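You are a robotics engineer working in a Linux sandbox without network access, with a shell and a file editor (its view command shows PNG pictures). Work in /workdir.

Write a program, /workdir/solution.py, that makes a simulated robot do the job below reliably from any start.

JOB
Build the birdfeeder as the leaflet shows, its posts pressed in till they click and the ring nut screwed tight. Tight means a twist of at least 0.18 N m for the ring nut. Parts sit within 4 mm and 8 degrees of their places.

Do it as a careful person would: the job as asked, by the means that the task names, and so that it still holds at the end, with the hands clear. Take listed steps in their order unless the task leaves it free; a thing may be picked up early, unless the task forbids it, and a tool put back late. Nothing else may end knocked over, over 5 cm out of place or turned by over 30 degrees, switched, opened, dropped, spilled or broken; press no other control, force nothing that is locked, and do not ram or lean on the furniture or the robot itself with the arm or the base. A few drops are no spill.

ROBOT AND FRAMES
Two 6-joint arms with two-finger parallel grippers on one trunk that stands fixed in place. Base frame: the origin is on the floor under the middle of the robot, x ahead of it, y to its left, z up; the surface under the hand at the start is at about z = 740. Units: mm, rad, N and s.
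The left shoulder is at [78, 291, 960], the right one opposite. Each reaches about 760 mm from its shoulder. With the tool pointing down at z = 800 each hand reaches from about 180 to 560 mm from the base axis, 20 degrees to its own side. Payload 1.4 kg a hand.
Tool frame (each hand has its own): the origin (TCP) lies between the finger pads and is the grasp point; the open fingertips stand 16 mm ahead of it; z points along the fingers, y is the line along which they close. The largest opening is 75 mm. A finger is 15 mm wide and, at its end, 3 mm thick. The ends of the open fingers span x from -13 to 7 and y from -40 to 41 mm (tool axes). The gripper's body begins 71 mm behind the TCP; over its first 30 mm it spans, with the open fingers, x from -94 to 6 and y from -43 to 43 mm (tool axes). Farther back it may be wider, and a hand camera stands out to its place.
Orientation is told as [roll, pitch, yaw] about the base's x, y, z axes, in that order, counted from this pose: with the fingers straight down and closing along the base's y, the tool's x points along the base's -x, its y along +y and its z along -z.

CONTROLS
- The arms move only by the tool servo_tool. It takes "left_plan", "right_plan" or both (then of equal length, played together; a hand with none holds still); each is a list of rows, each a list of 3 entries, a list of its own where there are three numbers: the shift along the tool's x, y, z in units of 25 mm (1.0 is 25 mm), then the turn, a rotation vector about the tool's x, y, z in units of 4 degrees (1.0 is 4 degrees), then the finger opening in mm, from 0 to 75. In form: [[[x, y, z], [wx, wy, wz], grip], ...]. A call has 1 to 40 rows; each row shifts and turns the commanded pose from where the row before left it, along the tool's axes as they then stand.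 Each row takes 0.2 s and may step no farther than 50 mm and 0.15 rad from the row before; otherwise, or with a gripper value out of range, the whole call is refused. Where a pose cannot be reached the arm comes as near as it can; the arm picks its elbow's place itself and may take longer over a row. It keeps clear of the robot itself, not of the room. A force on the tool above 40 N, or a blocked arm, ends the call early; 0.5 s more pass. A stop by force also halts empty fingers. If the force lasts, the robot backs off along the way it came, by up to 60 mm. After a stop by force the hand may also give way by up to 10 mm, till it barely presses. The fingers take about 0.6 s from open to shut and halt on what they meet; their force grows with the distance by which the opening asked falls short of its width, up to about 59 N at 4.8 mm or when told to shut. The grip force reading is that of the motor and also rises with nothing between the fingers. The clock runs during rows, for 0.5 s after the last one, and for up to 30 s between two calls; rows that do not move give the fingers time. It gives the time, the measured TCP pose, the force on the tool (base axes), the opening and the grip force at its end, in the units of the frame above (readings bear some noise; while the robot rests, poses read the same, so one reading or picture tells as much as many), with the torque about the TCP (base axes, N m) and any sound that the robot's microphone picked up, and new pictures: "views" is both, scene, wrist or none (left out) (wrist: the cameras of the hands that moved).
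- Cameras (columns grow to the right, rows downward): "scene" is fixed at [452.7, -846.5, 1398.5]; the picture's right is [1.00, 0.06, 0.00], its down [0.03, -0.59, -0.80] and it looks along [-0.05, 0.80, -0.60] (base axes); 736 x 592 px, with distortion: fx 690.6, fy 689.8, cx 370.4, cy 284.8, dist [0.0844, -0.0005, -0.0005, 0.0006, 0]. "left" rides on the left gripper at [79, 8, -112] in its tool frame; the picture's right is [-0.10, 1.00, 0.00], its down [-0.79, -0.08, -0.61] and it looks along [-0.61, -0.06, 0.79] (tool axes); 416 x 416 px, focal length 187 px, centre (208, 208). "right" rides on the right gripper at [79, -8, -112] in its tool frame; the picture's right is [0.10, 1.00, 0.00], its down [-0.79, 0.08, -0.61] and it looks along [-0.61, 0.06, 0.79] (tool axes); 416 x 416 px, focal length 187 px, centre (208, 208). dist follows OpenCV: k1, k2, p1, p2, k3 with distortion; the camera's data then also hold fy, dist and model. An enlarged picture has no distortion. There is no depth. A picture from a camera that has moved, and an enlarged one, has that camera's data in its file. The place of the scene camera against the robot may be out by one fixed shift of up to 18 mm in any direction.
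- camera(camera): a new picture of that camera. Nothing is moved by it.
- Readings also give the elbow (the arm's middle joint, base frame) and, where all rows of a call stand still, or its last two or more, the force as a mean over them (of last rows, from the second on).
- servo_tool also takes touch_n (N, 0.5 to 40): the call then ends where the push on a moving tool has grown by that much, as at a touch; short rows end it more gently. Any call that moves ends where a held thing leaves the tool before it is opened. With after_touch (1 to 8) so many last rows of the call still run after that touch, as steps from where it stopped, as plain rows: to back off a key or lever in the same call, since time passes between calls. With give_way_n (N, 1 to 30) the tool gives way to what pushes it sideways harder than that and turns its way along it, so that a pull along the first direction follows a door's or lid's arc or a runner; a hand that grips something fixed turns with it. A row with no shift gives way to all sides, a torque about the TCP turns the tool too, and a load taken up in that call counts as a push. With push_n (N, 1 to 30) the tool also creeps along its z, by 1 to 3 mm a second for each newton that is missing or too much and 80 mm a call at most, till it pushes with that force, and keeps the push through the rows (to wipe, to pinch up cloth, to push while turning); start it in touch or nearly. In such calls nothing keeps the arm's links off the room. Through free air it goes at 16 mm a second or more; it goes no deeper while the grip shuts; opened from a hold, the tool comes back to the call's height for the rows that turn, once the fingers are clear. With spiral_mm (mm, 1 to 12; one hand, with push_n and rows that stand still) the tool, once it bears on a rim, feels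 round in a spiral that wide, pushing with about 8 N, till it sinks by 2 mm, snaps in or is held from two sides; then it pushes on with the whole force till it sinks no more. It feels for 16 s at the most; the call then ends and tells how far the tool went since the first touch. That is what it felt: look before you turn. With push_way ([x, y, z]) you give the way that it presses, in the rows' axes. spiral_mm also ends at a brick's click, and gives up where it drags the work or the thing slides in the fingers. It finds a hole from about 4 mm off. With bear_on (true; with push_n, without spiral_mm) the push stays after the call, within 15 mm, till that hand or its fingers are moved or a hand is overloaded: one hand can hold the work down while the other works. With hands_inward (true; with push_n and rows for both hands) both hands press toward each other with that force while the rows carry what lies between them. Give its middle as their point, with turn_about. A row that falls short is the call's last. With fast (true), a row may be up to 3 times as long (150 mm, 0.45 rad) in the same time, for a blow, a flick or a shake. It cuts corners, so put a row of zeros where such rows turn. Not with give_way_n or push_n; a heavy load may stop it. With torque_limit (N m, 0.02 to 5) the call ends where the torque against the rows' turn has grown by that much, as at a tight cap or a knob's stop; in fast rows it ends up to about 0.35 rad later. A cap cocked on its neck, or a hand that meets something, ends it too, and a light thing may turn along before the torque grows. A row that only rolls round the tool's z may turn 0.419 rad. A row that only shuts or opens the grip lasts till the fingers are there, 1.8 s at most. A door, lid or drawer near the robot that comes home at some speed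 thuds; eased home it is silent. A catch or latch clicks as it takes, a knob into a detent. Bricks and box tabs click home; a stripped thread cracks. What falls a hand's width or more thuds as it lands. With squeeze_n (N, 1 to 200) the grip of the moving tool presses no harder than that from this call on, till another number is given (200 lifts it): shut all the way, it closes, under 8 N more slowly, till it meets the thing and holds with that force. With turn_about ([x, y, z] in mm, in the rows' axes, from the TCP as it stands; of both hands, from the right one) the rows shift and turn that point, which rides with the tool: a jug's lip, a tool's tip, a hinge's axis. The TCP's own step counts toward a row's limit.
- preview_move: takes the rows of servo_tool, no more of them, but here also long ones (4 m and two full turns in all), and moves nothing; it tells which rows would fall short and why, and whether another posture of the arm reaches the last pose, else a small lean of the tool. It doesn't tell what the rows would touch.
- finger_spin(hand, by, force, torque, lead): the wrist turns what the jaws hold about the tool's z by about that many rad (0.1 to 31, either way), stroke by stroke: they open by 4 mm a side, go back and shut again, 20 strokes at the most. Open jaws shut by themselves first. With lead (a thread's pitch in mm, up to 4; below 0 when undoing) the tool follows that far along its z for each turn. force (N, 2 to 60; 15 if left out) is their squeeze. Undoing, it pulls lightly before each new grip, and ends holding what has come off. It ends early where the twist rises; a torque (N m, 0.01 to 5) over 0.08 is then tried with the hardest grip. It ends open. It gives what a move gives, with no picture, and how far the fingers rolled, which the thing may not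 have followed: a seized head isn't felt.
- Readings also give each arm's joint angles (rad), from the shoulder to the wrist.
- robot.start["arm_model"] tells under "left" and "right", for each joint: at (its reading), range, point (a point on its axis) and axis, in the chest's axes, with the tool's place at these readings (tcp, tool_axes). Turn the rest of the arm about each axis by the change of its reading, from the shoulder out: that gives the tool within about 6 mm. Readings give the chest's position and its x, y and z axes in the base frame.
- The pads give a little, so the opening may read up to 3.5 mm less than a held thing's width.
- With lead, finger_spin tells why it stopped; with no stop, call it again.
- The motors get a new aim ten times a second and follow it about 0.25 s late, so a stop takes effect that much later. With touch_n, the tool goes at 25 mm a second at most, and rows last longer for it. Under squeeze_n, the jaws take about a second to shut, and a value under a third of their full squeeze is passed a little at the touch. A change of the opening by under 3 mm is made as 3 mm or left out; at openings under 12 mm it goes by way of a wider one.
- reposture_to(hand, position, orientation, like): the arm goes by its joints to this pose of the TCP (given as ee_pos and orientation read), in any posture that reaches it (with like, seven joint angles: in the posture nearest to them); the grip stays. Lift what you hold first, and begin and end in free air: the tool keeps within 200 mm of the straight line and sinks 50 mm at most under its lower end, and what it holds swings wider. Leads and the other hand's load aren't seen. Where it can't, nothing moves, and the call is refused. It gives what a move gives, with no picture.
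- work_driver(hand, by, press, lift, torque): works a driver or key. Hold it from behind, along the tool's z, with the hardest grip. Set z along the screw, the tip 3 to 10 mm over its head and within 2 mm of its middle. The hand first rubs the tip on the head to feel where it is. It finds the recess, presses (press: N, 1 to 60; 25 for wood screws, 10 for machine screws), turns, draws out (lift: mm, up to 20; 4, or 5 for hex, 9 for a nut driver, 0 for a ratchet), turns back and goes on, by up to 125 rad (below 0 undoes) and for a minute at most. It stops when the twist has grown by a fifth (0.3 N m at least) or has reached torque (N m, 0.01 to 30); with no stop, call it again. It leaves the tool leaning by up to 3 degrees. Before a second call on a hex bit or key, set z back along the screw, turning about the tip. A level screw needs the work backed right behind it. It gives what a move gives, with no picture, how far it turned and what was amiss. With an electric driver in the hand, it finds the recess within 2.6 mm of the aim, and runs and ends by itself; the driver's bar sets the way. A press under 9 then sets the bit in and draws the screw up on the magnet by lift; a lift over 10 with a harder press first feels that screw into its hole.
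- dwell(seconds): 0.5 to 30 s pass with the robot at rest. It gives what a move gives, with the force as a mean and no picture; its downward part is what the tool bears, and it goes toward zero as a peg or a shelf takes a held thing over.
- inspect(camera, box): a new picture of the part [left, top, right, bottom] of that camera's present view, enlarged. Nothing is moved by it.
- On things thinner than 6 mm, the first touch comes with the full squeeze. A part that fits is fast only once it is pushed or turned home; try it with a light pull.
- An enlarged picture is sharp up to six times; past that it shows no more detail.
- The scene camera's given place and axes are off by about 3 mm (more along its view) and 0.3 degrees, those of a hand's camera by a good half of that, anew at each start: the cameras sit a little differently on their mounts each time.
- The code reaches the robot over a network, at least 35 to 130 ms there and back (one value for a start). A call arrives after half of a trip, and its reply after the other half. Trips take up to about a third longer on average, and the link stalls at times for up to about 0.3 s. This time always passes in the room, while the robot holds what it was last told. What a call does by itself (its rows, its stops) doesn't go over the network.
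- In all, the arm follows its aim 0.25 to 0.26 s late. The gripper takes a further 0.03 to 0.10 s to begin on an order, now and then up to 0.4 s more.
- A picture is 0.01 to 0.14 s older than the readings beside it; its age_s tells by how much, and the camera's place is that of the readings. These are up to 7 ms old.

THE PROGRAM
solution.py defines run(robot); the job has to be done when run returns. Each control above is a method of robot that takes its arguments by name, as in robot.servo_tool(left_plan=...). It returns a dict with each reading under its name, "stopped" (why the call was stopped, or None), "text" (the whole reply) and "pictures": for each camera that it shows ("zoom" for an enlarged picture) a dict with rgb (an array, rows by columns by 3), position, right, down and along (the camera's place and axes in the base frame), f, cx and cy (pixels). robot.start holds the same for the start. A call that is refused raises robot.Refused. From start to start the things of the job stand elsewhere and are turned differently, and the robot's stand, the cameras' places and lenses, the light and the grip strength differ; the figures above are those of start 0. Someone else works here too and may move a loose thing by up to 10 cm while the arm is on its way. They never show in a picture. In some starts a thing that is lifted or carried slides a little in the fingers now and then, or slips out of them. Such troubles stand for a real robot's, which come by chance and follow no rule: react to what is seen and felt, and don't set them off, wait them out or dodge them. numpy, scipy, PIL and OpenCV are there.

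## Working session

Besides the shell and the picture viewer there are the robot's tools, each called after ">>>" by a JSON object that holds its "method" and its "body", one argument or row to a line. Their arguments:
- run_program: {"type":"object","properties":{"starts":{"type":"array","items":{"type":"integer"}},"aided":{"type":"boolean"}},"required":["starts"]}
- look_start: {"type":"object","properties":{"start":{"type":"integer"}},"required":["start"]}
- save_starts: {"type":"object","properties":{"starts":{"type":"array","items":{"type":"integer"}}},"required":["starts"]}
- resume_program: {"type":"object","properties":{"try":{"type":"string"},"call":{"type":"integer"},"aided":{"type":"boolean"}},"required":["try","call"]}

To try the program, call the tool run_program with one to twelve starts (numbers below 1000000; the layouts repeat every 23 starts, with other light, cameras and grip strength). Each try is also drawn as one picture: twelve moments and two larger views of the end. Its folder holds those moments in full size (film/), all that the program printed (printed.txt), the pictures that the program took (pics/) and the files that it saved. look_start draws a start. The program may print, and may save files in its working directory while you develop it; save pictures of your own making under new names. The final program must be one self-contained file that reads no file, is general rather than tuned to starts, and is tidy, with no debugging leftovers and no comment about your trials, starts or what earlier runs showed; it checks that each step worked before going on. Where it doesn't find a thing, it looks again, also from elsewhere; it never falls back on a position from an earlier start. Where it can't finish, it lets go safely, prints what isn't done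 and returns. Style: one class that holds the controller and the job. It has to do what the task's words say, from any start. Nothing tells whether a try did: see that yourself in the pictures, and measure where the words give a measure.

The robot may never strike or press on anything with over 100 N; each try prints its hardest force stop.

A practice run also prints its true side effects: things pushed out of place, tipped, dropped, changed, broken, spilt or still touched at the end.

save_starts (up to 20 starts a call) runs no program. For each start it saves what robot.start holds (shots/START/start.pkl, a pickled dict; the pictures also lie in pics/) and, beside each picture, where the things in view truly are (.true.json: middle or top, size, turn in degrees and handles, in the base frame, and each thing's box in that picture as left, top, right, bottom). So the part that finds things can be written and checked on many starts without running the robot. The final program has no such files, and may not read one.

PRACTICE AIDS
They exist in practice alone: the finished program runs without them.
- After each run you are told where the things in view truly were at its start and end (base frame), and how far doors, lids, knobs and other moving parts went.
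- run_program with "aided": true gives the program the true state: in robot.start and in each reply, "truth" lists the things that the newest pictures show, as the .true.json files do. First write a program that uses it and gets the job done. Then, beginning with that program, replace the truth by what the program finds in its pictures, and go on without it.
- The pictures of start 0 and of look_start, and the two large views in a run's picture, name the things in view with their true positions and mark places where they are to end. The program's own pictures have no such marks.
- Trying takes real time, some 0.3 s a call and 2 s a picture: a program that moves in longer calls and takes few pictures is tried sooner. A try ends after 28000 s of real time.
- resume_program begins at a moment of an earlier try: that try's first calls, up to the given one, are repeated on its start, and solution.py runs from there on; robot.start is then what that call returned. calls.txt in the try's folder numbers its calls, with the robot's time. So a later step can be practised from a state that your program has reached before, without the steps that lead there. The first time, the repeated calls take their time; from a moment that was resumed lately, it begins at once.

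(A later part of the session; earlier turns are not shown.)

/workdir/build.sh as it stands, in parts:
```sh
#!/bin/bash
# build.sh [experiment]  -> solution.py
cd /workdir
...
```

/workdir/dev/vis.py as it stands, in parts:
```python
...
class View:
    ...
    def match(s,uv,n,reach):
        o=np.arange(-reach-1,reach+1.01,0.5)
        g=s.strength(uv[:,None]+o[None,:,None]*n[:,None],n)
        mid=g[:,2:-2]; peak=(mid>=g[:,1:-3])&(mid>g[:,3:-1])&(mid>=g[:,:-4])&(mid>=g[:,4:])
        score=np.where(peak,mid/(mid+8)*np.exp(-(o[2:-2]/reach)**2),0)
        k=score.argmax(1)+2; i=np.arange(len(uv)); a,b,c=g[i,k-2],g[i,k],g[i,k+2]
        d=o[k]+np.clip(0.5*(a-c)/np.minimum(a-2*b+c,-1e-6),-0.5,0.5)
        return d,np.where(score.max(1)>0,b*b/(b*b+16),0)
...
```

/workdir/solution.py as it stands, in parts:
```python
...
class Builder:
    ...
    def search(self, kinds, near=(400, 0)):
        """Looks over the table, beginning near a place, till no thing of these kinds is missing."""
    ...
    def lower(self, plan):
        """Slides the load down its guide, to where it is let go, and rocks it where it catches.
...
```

View /workdir/runs/072_start23011/film.png

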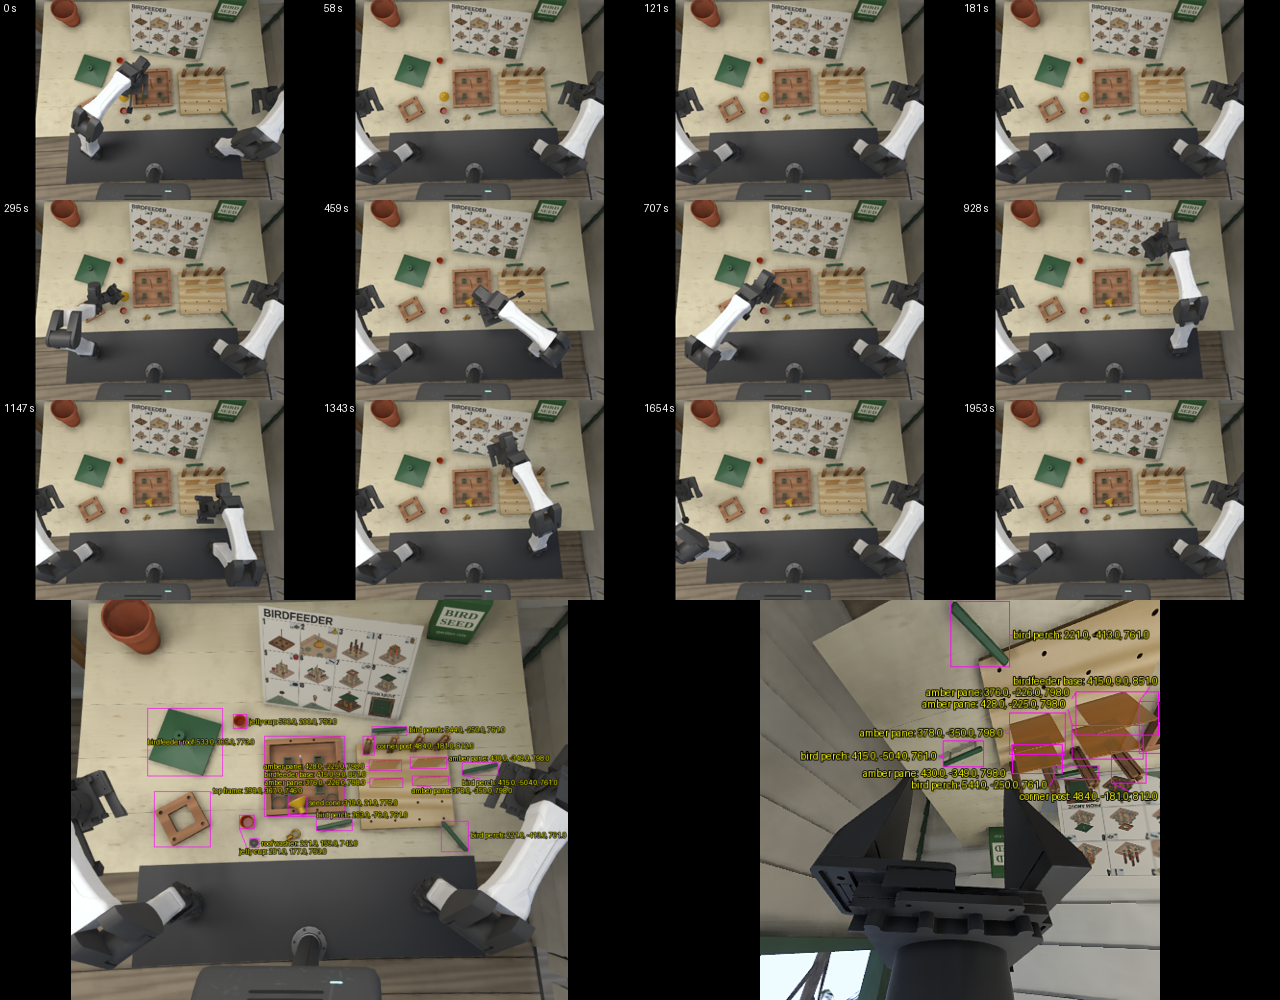

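View /workdir/runs/072_start184018/film.png

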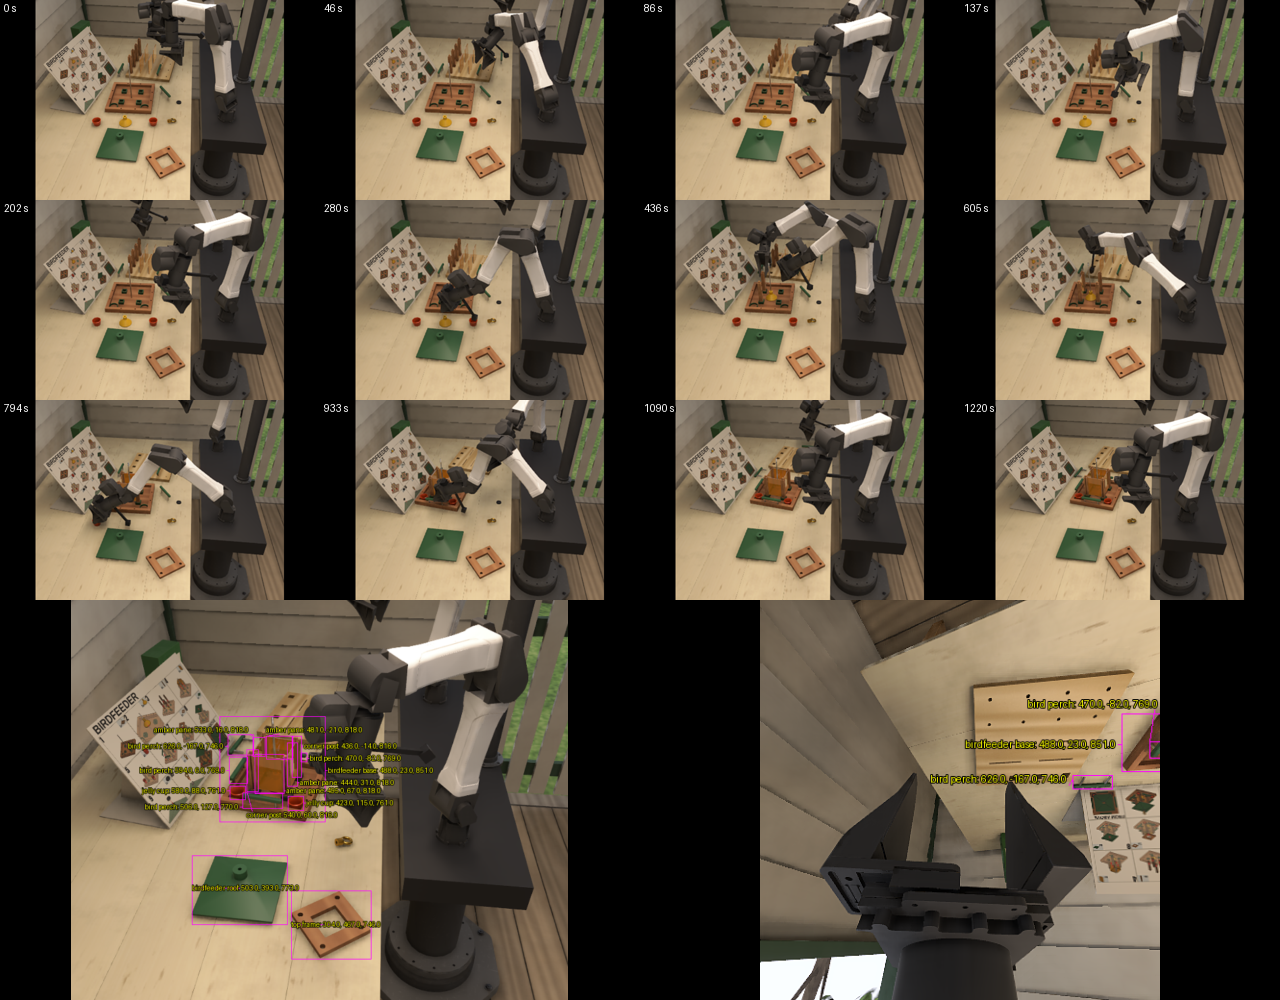

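```bash
cd /workdir && cat > dev/mp.py <<'E'
import glob,cv2,numpy as np,os,sys
r='/workdir/runs/'+sys.argv[1]; a,b=int(sys.argv[2]),int(sys.argv[3]); out=sys.argv[4] if len(sys.argv)>4 else 'a'
num=lambda f:int(os.path.basename(f).split('_')[0])
p=[f for f in sorted(glob.glob(r+'/pics/*.png'),key=num) if a<=num(f)<=b][:30]
L=[]; per=6 if len(p)>16 else 4; S=300 if per==6 else 400
for f in p:
    im=cv2.resize(cv2.imread(f),(S,S),interpolation=cv2.INTER_AREA); cv2.putText(im,os.path.basename(f)[:-4],(5,20),0,0.6,(0,0,255),2); L.append(im)
L+=[L[0]*0]*(-len(L)%per)
cv2.imwrite('/workdir/pics/%s.png'%out,np.vstack([np.hstack(L[i:i+per]) for i in range(0,len(L),per)]))
E
ls runs/072_start184018/pics | sort -n | tail -2; grep camera runs/072_start184018/calls.txt | tail -14 | tr '\n' ';'; awk '$2>290 && $2<330' runs/072_start23011/calls.txt | tr '\n' ';'; python3 dev/mp.py 072_start184018 810 900 a; python3 dev/mp.py 072_start23011 160 200 b
```

```text
879_zoom.json
879_zoom.png
168 273.4 s camera;680 1003.0 s camera;683 1006.2 s camera;686 1009.3 s camera;689 1014.3 s camera;692 1018.1 s camera;695 1022.7 s camera;697 1027.7 s camera;791 1147.9 s camera;797 1162.8 s camera;803 1176.0 s camera;809 1188.6 s camera;815 1202.0 s camera;821 1214.6 s camera;139 290.1 s servo_tool;140 294.0 s servo_tool;141 294.1 s inspect;142 295.3 s servo_tool;143 296.1 s servo_tool;144 296.2 s inspect;145 297.2 s servo_tool;146 298.0 s servo_tool;147 299.1 s servo_tool;148 300.1 s servo_tool;149 301.6 s servo_tool;150 302.6 s servo_tool;151 307.3 s servo_tool;152 309.1 s servo_tool;153 309.2 s inspect;154 311.5 s servo_tool;155 311.6 s camera;156 311.9 s inspect;157 314.5 s servo_tool;158 314.6 s camera;159 314.8 s inspect;160 318.8 s servo_tool;161 322.3 s servo_tool;162 322.4 s camera;163 325.0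 s servo_tool;164 325.1 s camera;165 329.8 s servo_tool;
```

View /workdir/pics/a.png

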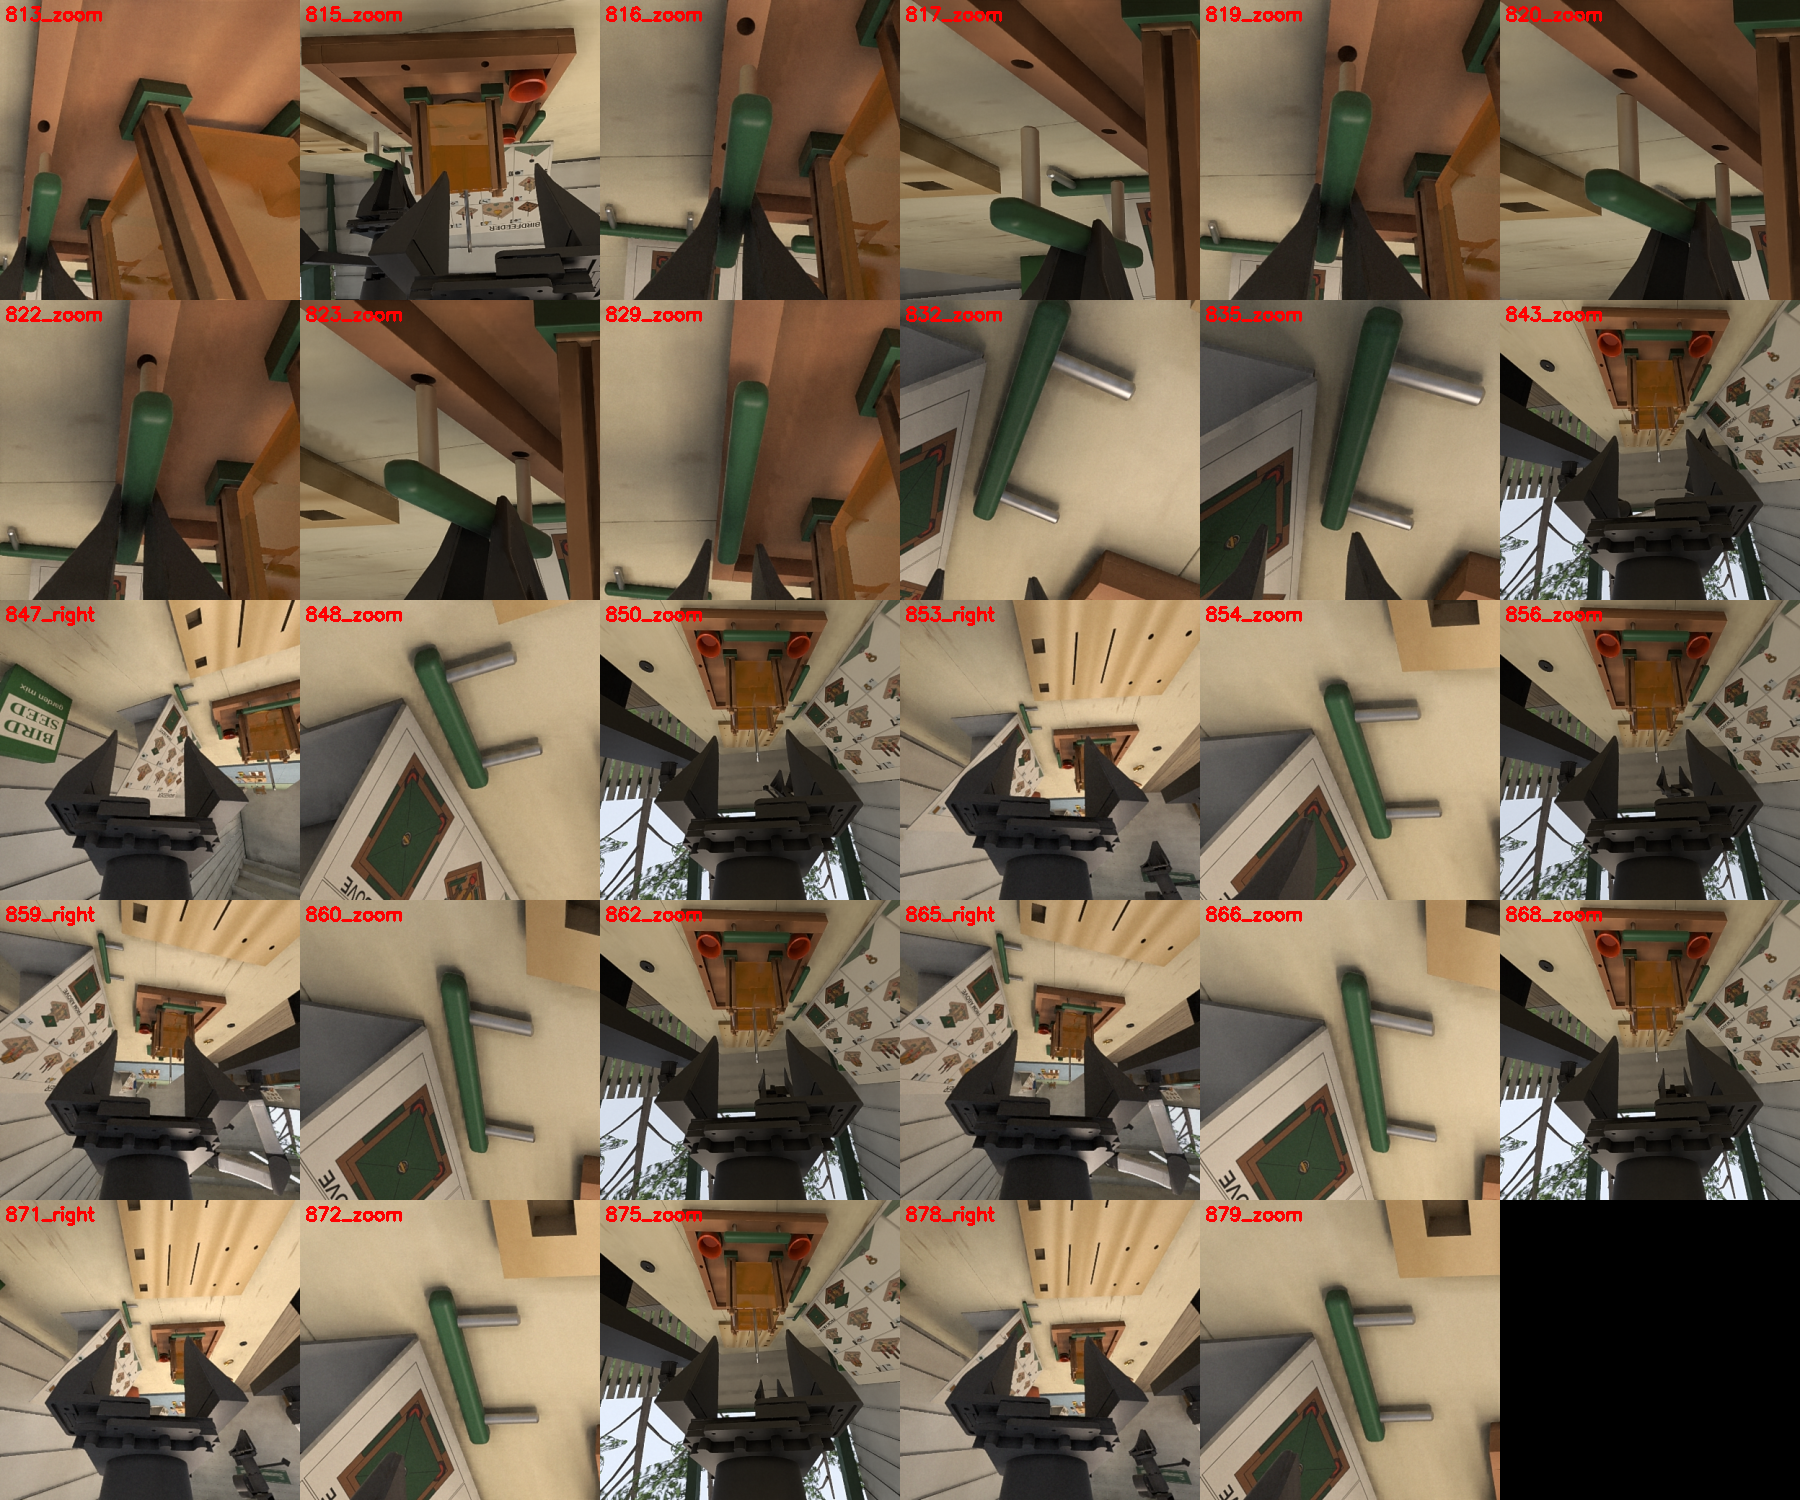

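View /workdir/pics/b.png

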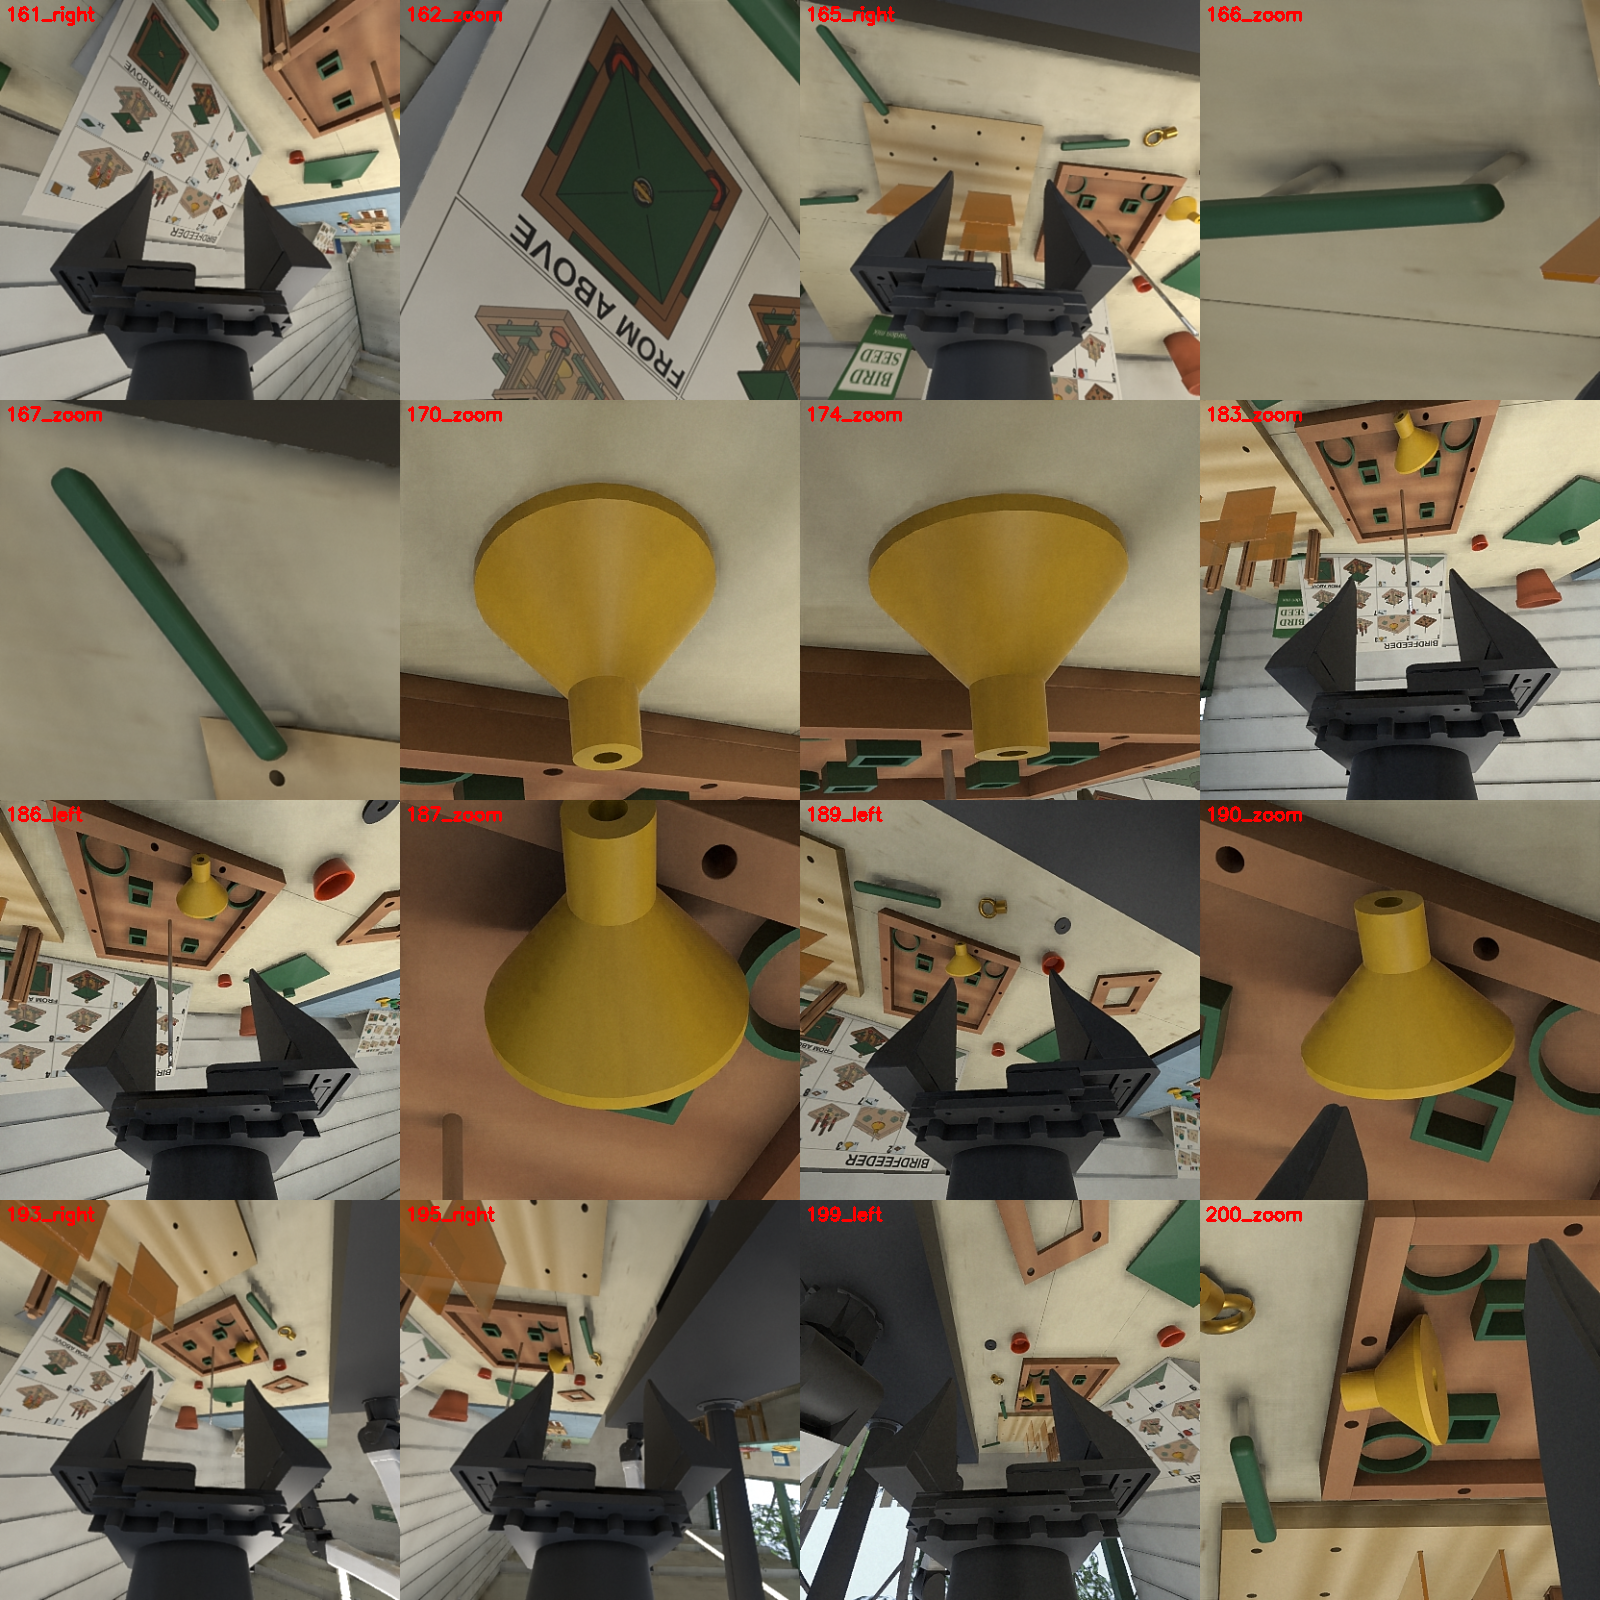

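```bash
cd /workdir && python3 dev/mp.py 072_start184018 690 760 a; sed -n 640,700p runs/072_start184018/calls.txt | sed 's/servo_tool/S/;s/ s / /' | tr '\n' ';'
```

```text
640 927.3 S;641 927.3 inspect;642 927.6 inspect;643 928.9 S;644 930.1 S;645 933.2 S;646 934.0 S;647 937.2 S;648 938.2 S;649 941.4 S;650 942.7 S;651 945.9 S;652 946.9 S;653 948.2 S;654 949.2 S;655 950.3 S;656 950.4 inspect;657 950.7 inspect;658 956.1 S;659 957.5 S;660 964.7 S;661 964.8 inspect;662 965.4 inspect;663 967.6 S;664 972.8 S;665 972.9 inspect;666 973.9 S;667 974.7 S;668 976.4 S;669 977.4 S;670 983.0 S;671 983.9 S;672 985.3 S;673 986.9 S;674 990.7 S;675 990.8 inspect;676 993.6 S;677 997.6 S;678 1002.0 S;679 1002.0 inspect;680 1003.0 camera;681 1003.7 inspect;682 1006.1 S;683 1006.2 camera;684 1006.7 inspect;685 1009.3 S;686 1009.3 camera;687 1009.9 inspect;688 1014.3 S;689 1014.3 camera;690 1014.9 inspect;691 1018.0 S;692 1018.1 camera;693 1019.5 inspect;694 1022.7 S;695 1022.7 camera;696 1027.6 S;697 1027.7 camera;698 1028.3 inspect;699 1029.7 S;700 1030.5 S;
```

View /workdir/pics/a.png

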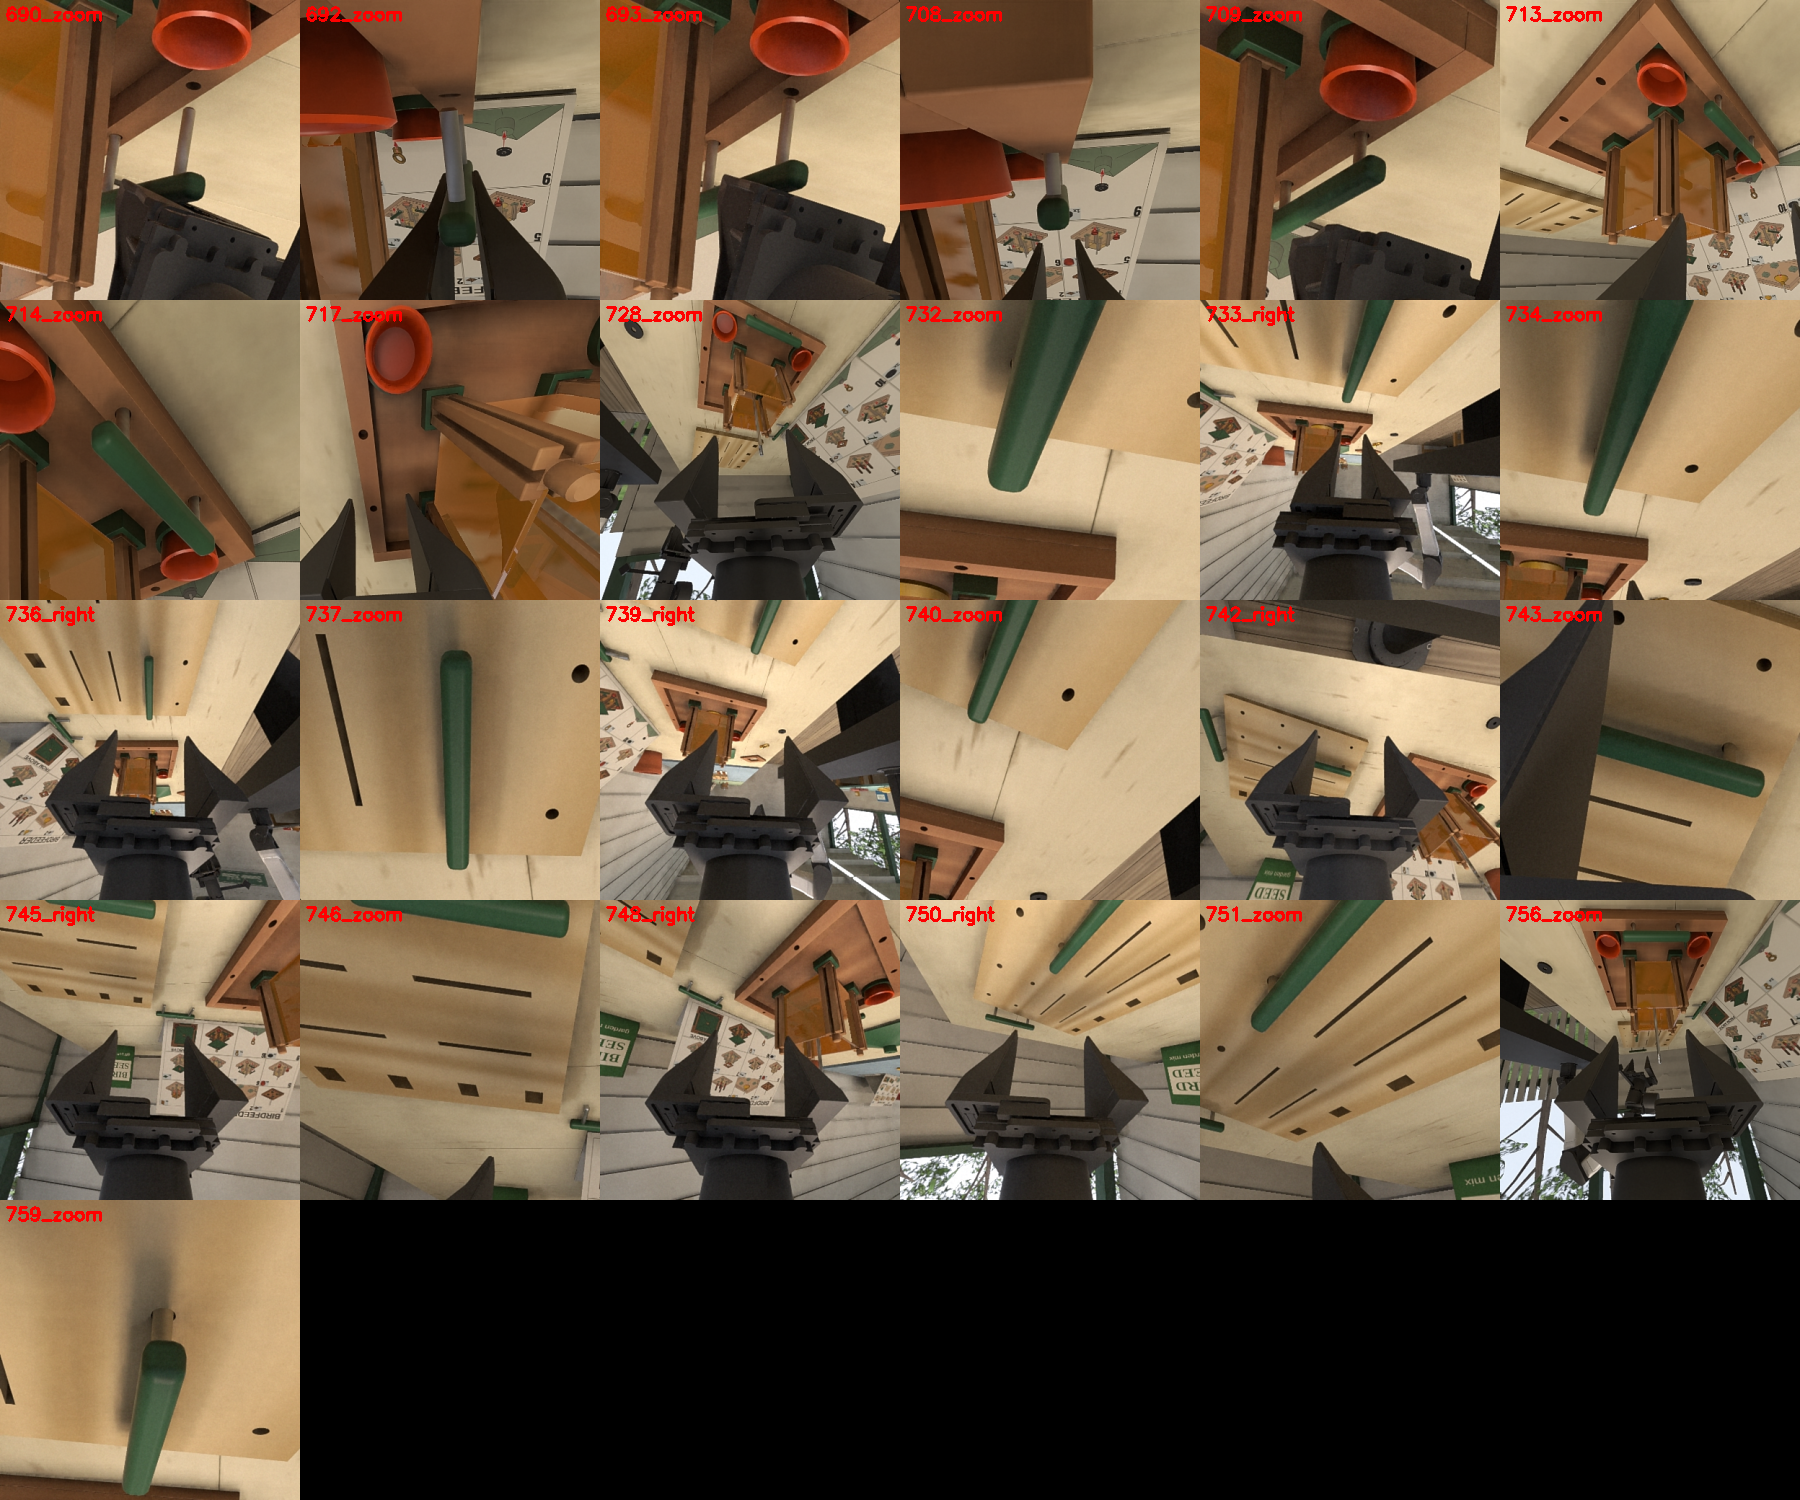

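```bash
cd /workdir && python3 - <<'E'
import cv2,numpy as np
r='runs/072_start184018/pics/'
def crop(f,x0,y0,s):
    im=cv2.imread(r+f+'.png'); n=len(im); im=im[int(y0*n):int((y0+s)*n),int(x0*n):int((x0+s)*n)]; im=cv2.resize(im,(400,400),interpolation=cv2.INTER_CUBIC); cv2.putText(im,f,(5,20),0,0.6,(0,0,255),2); return im
L=[crop('736_right',0.08,0.3,0.25),crop('742_right',0,0.32,0.25),crop('748_right',0.2,0.2,0.25),crop('750_right',0.23,0.28,0.25),crop('817_zoom',0.45,0.4,0.5),crop('829_zoom',0,0.65,0.35),crop('832_zoom',0,0,1),crop('835_zoom',0,0,1)]
cv2.imwrite('pics/a.png',np.vstack([np.hstack(L[:4]),np.hstack(L[4:])]))
E
python3 - <<'E'
import glob,re,collections
for f in sorted(glob.glob('/workdir/runs/0[4-7]*_start*/log.txt')):
    src=open(f.replace('log.txt','solution.py')).read()
    if 'STRESS' in src or 'forced' in src.lower(): continue
    kind=None; screw=False; out=[]
    for l in open(f):
        m=re.match(r'\[(\d+) .*?\] (\w+) ?(.*)',l)
        if m and m[2]=='install' and 'RAISED' not in l: kind=m[3].strip()
        if m and m[2]=='screw': screw=True
        if not screw and re.search(r"left the|slipped",l) and 'reply' in l: out.append((kind,l.split()[0][1:]))
    if out: print(f.split('/')[3],out)
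E
cat dev/x_stress.py | head -40
```

```text
048_start0 [('nut', '852')]
048_start11 [('nut', '830')]
049_start10 [('perch', '531'), ('nut', '778')]
050_start26 [('cup', '601')]
050_start27 [('nut', '847')]
059_start27 [('perch', '896'), ('perch', '1245'), ('roof', '1419')]
062_start12 [('roof', '757')]
062_start20 [('perch', '804')]
064_start71 [('post', '232')]
069_start91 [('nut', '837')]
069_start93 [('nut', '806')]
070_start102 [('nut', '841')]
070_start106 [('frame', '768')]
_ti=Builder.install
def install(b,kind):
    b.p=b.task if any(a.load for a in b.arms) else None; r=_ti(b,kind); checkpoint('placed '+kind); return r
Builder.install=install
_take=Builder.grasp
def grasp(b,p): b.p=p; return _take(b,p)
Builder.grasp=grasp
wrap('draw_nearer'); wrap('draw',lambda b,r,w:log('  drawn',w,b.base.pose[:2,3])); wrap('line_up',lambda b,r,p:checkpoint('lined '+p.thing.kind)); wrap('install'); wrap('screw'); wrap('hand_over'); wrap('take'); wrap('withdraw')
for name in ('confirm','strayed','redirect','find_base'): wrap(name,lambda b,r,*p:log('  ->',r))
_rec=Builder.recover
def recover(b):
    e=sys.exc_info()[1]
    if type(e) is not RuntimeError: log('BUG',traceback.format_exc())
    checkpoint('trouble'); b.trouble=getattr(b,'trouble',0)+1
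    for a in b.arms: b.look(a)
    log('TROUBLE',e,[(t['name'],t['centre'],t.get('tilt')) for t in DEV.proxy.truth or [] if b.task and b.task.thing.kind in t['name']]); _rec(b)
Builder.recover=recover
wrap('nut_height',lambda b,r,*a:log('  h',r and round(r,2),b.base.pose[:2,3]))
_survey=Builder.survey
def run(robot):
    b,resumed=begin(robot)
    def survey(b):
        if not resumed: _survey(b); checkpoint('survey')
    Builder.survey=survey
    try:
        b.build(); log('END',b.flaws); checkpoint('end')
        for a in b.arms: b.travel(a,shift(250,440*a.side,1030)@pointing(-0.9*a.side,0.25))
    except Exception: log(traceback.format_exc()); print('EXC'); checkpoint('exc')
RNG=np.random.default_rng()
DROPS={k:(RNG.integers(len(seats(k))),f) for k,p,f in [('post',1,RNG.uniform(0.15,1)),('pane',0.5,0),('cone',.3,RNG.uniform(0,.8)),('cup',.4,RNG.uniform(0,1)),('perch',.4,RNG.uniform(0,1)),('frame',.4,RNG.uniform(0,.9)),('roof',.4,RNG.uniform(0,.9)),('washer',.5,RNG.uniform(0,1)),('nut',.6,RNG.uniform(0,1))] if RNG.random()<p}
_travel=Builder.travel; _play=Builder.play
def travel(b,arm,tool):
    k=arm.load and arm.load.kind
    if k in DROPS and len(seats(k))-len(b.places(k))==DROPS[k][0]:
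        f=DROPS.pop(k)[1]
        def play(arm,aims,*a,**kw):
            if len(aims)<2: return _play(b,arm,aims,*a,**kw)
            del b.play
            if int(f*len(aims)): _play(b,arm,aims[:int(f*len(aims))])
            log('DROP',k,round(f,2),b.load_pose(arm)[:3,3],'base',b.base.pose[:2,3])
```

View /workdir/pics/a.png

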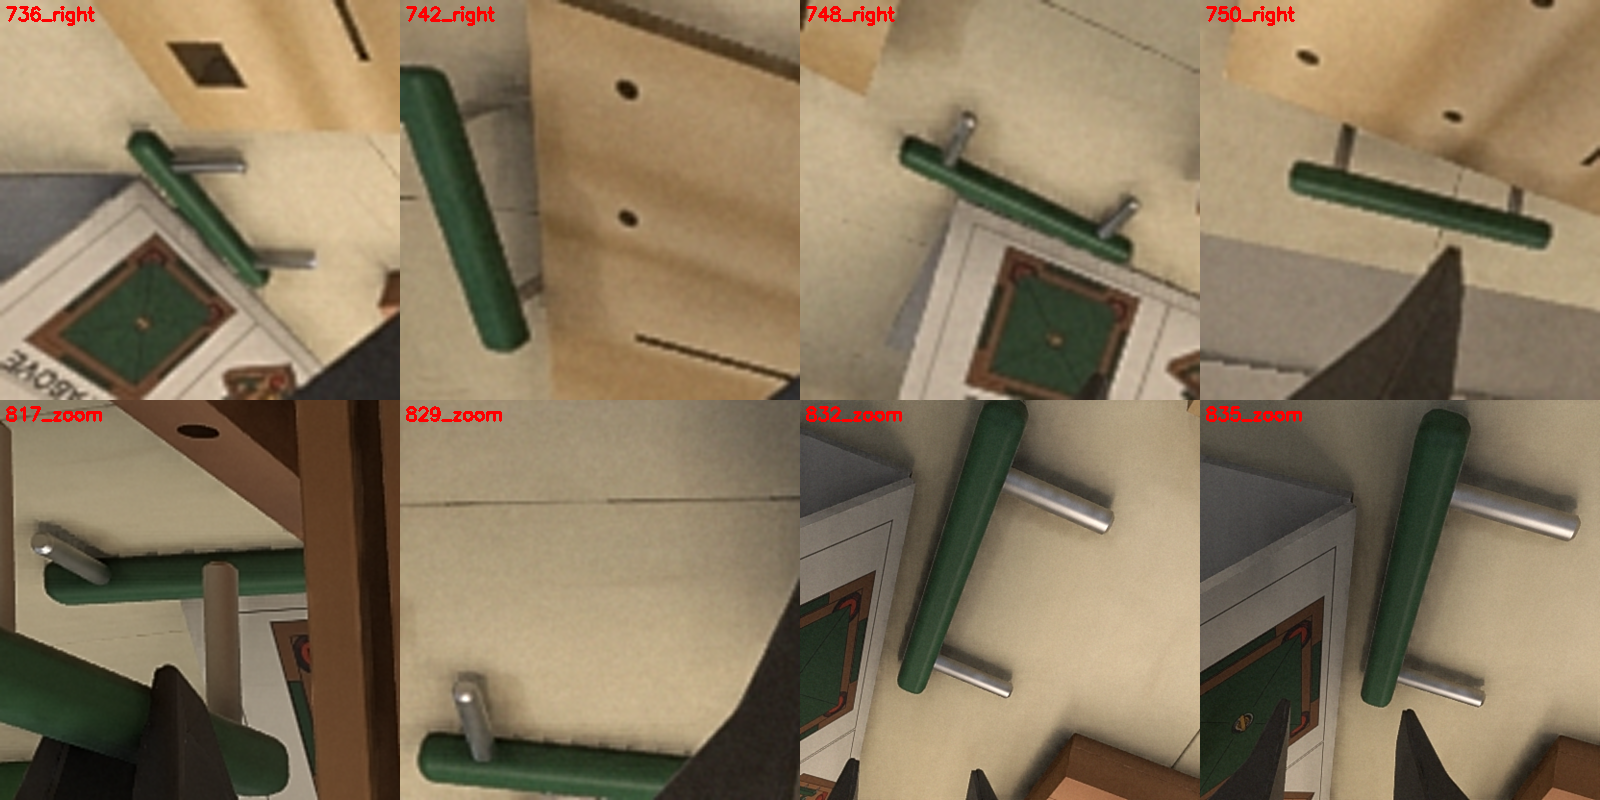

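```bash
cd /workdir && python3 - <<'E'
import cv2,numpy as np,glob
L=[]
for f in sorted(glob.glob('runs/072_start184018/film/*png')):
    im=cv2.imread(f); h,w=im.shape[:2]
    im=im[int(.12*h):int(.66*h),int(.22*w):int(.58*w)]; im=cv2.resize(im,(440,400),interpolation=cv2.INTER_CUBIC); cv2.putText(im,f.split('/')[-1],(5,20),0,0.6,(0,0,255),2); L.append(im)
cv2.imwrite('pics/a.png',np.vstack([np.hstack(L[i:i+4]) for i in (4,8)]))
E
```

```text
(no output)
```

View /workdir/pics/a.png

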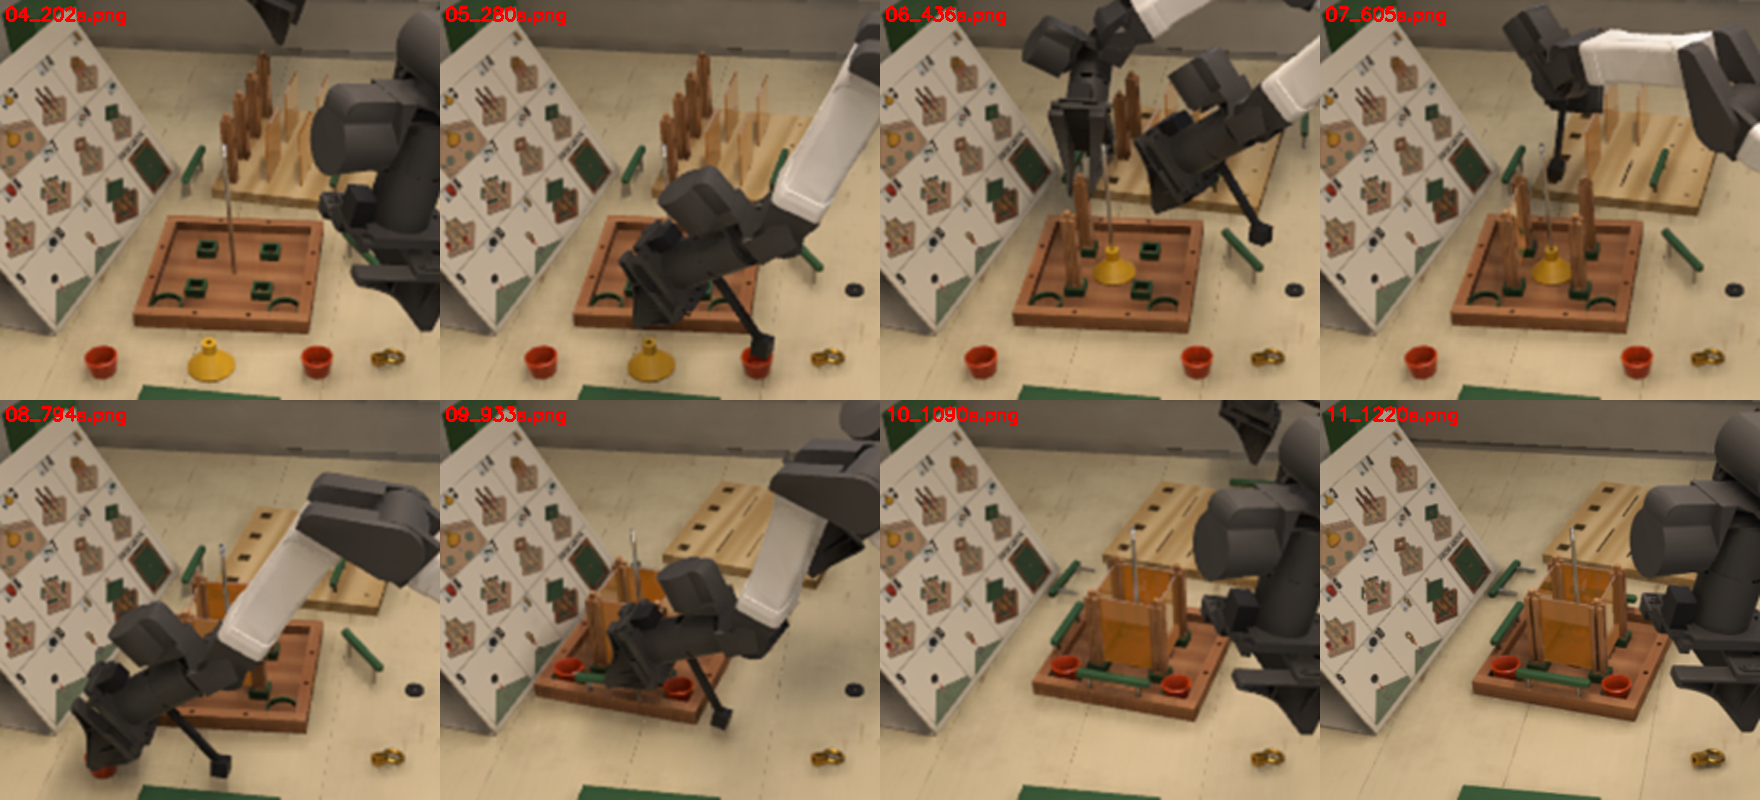

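```bash
cd /workdir && awk '$2>785 && $2<925' runs/072_start184018/calls.txt | sed 's/servo_tool/S/;s/inspect/I/;s/ s / /' | tr '\n' ';'; python3 dev/mp.py 072_start184018 600 690 a
```

```text
553 787.5 S;554 787.6 I;555 788.6 S;556 789.4 S;557 789.5 I;558 790.4 S;559 791.1 S;560 791.9 S;561 793.8 S;562 794.8 S;563 796.2 S;564 797.1 S;565 800.9 S;566 800.9 I;567 806.1 S;568 806.2 I;569 806.4 I;570 808.4 I;571 811.3 S;572 811.4 I;573 811.6 I;574 812.5 S;575 812.6 I;576 812.8 I;577 813.9 S;578 814.9 S;579 815.8 S;580 817.0 S;581 817.0 I;582 822.5 S;583 827.1 S;584 827.2 I;585 828.2 S;586 829.0 S;587 829.1 I;588 829.9 S;589 830.6 S;590 831.6 S;591 832.6 S;592 833.9 S;593 834.9 S;594 840.1 S;595 841.5 S;596 842.2 S;597 843.0 S;598 843.9 S;599 844.9 S;600 846.5 S;601 849.2 S;602 854.3 S;603 854.3 I;604 855.3 S;605 856.0 S;606 857.8 S;607 859.0 S;608 862.0 S;609 862.9 S;610 864.5 S;611 867.4 S;612 867.5 I;613 876.9 S;614 877.0 I;615 878.0 S;616 878.9 S;617 878.9 I;618 879.7 S;619 880.5 S;620 881.5 S;621 882.4 S;622 883.8 S;623 884.8 S;624 891.7 S;625 891.7 I;626 899.7 S;627 899.8 I;628 904.2 S;629 907.2 S;630 912.8 S;631 912.8 I;632 917.9 S;633 917.9 I;634 918.2 I;635 920.8 I;636 924.5 S;
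```

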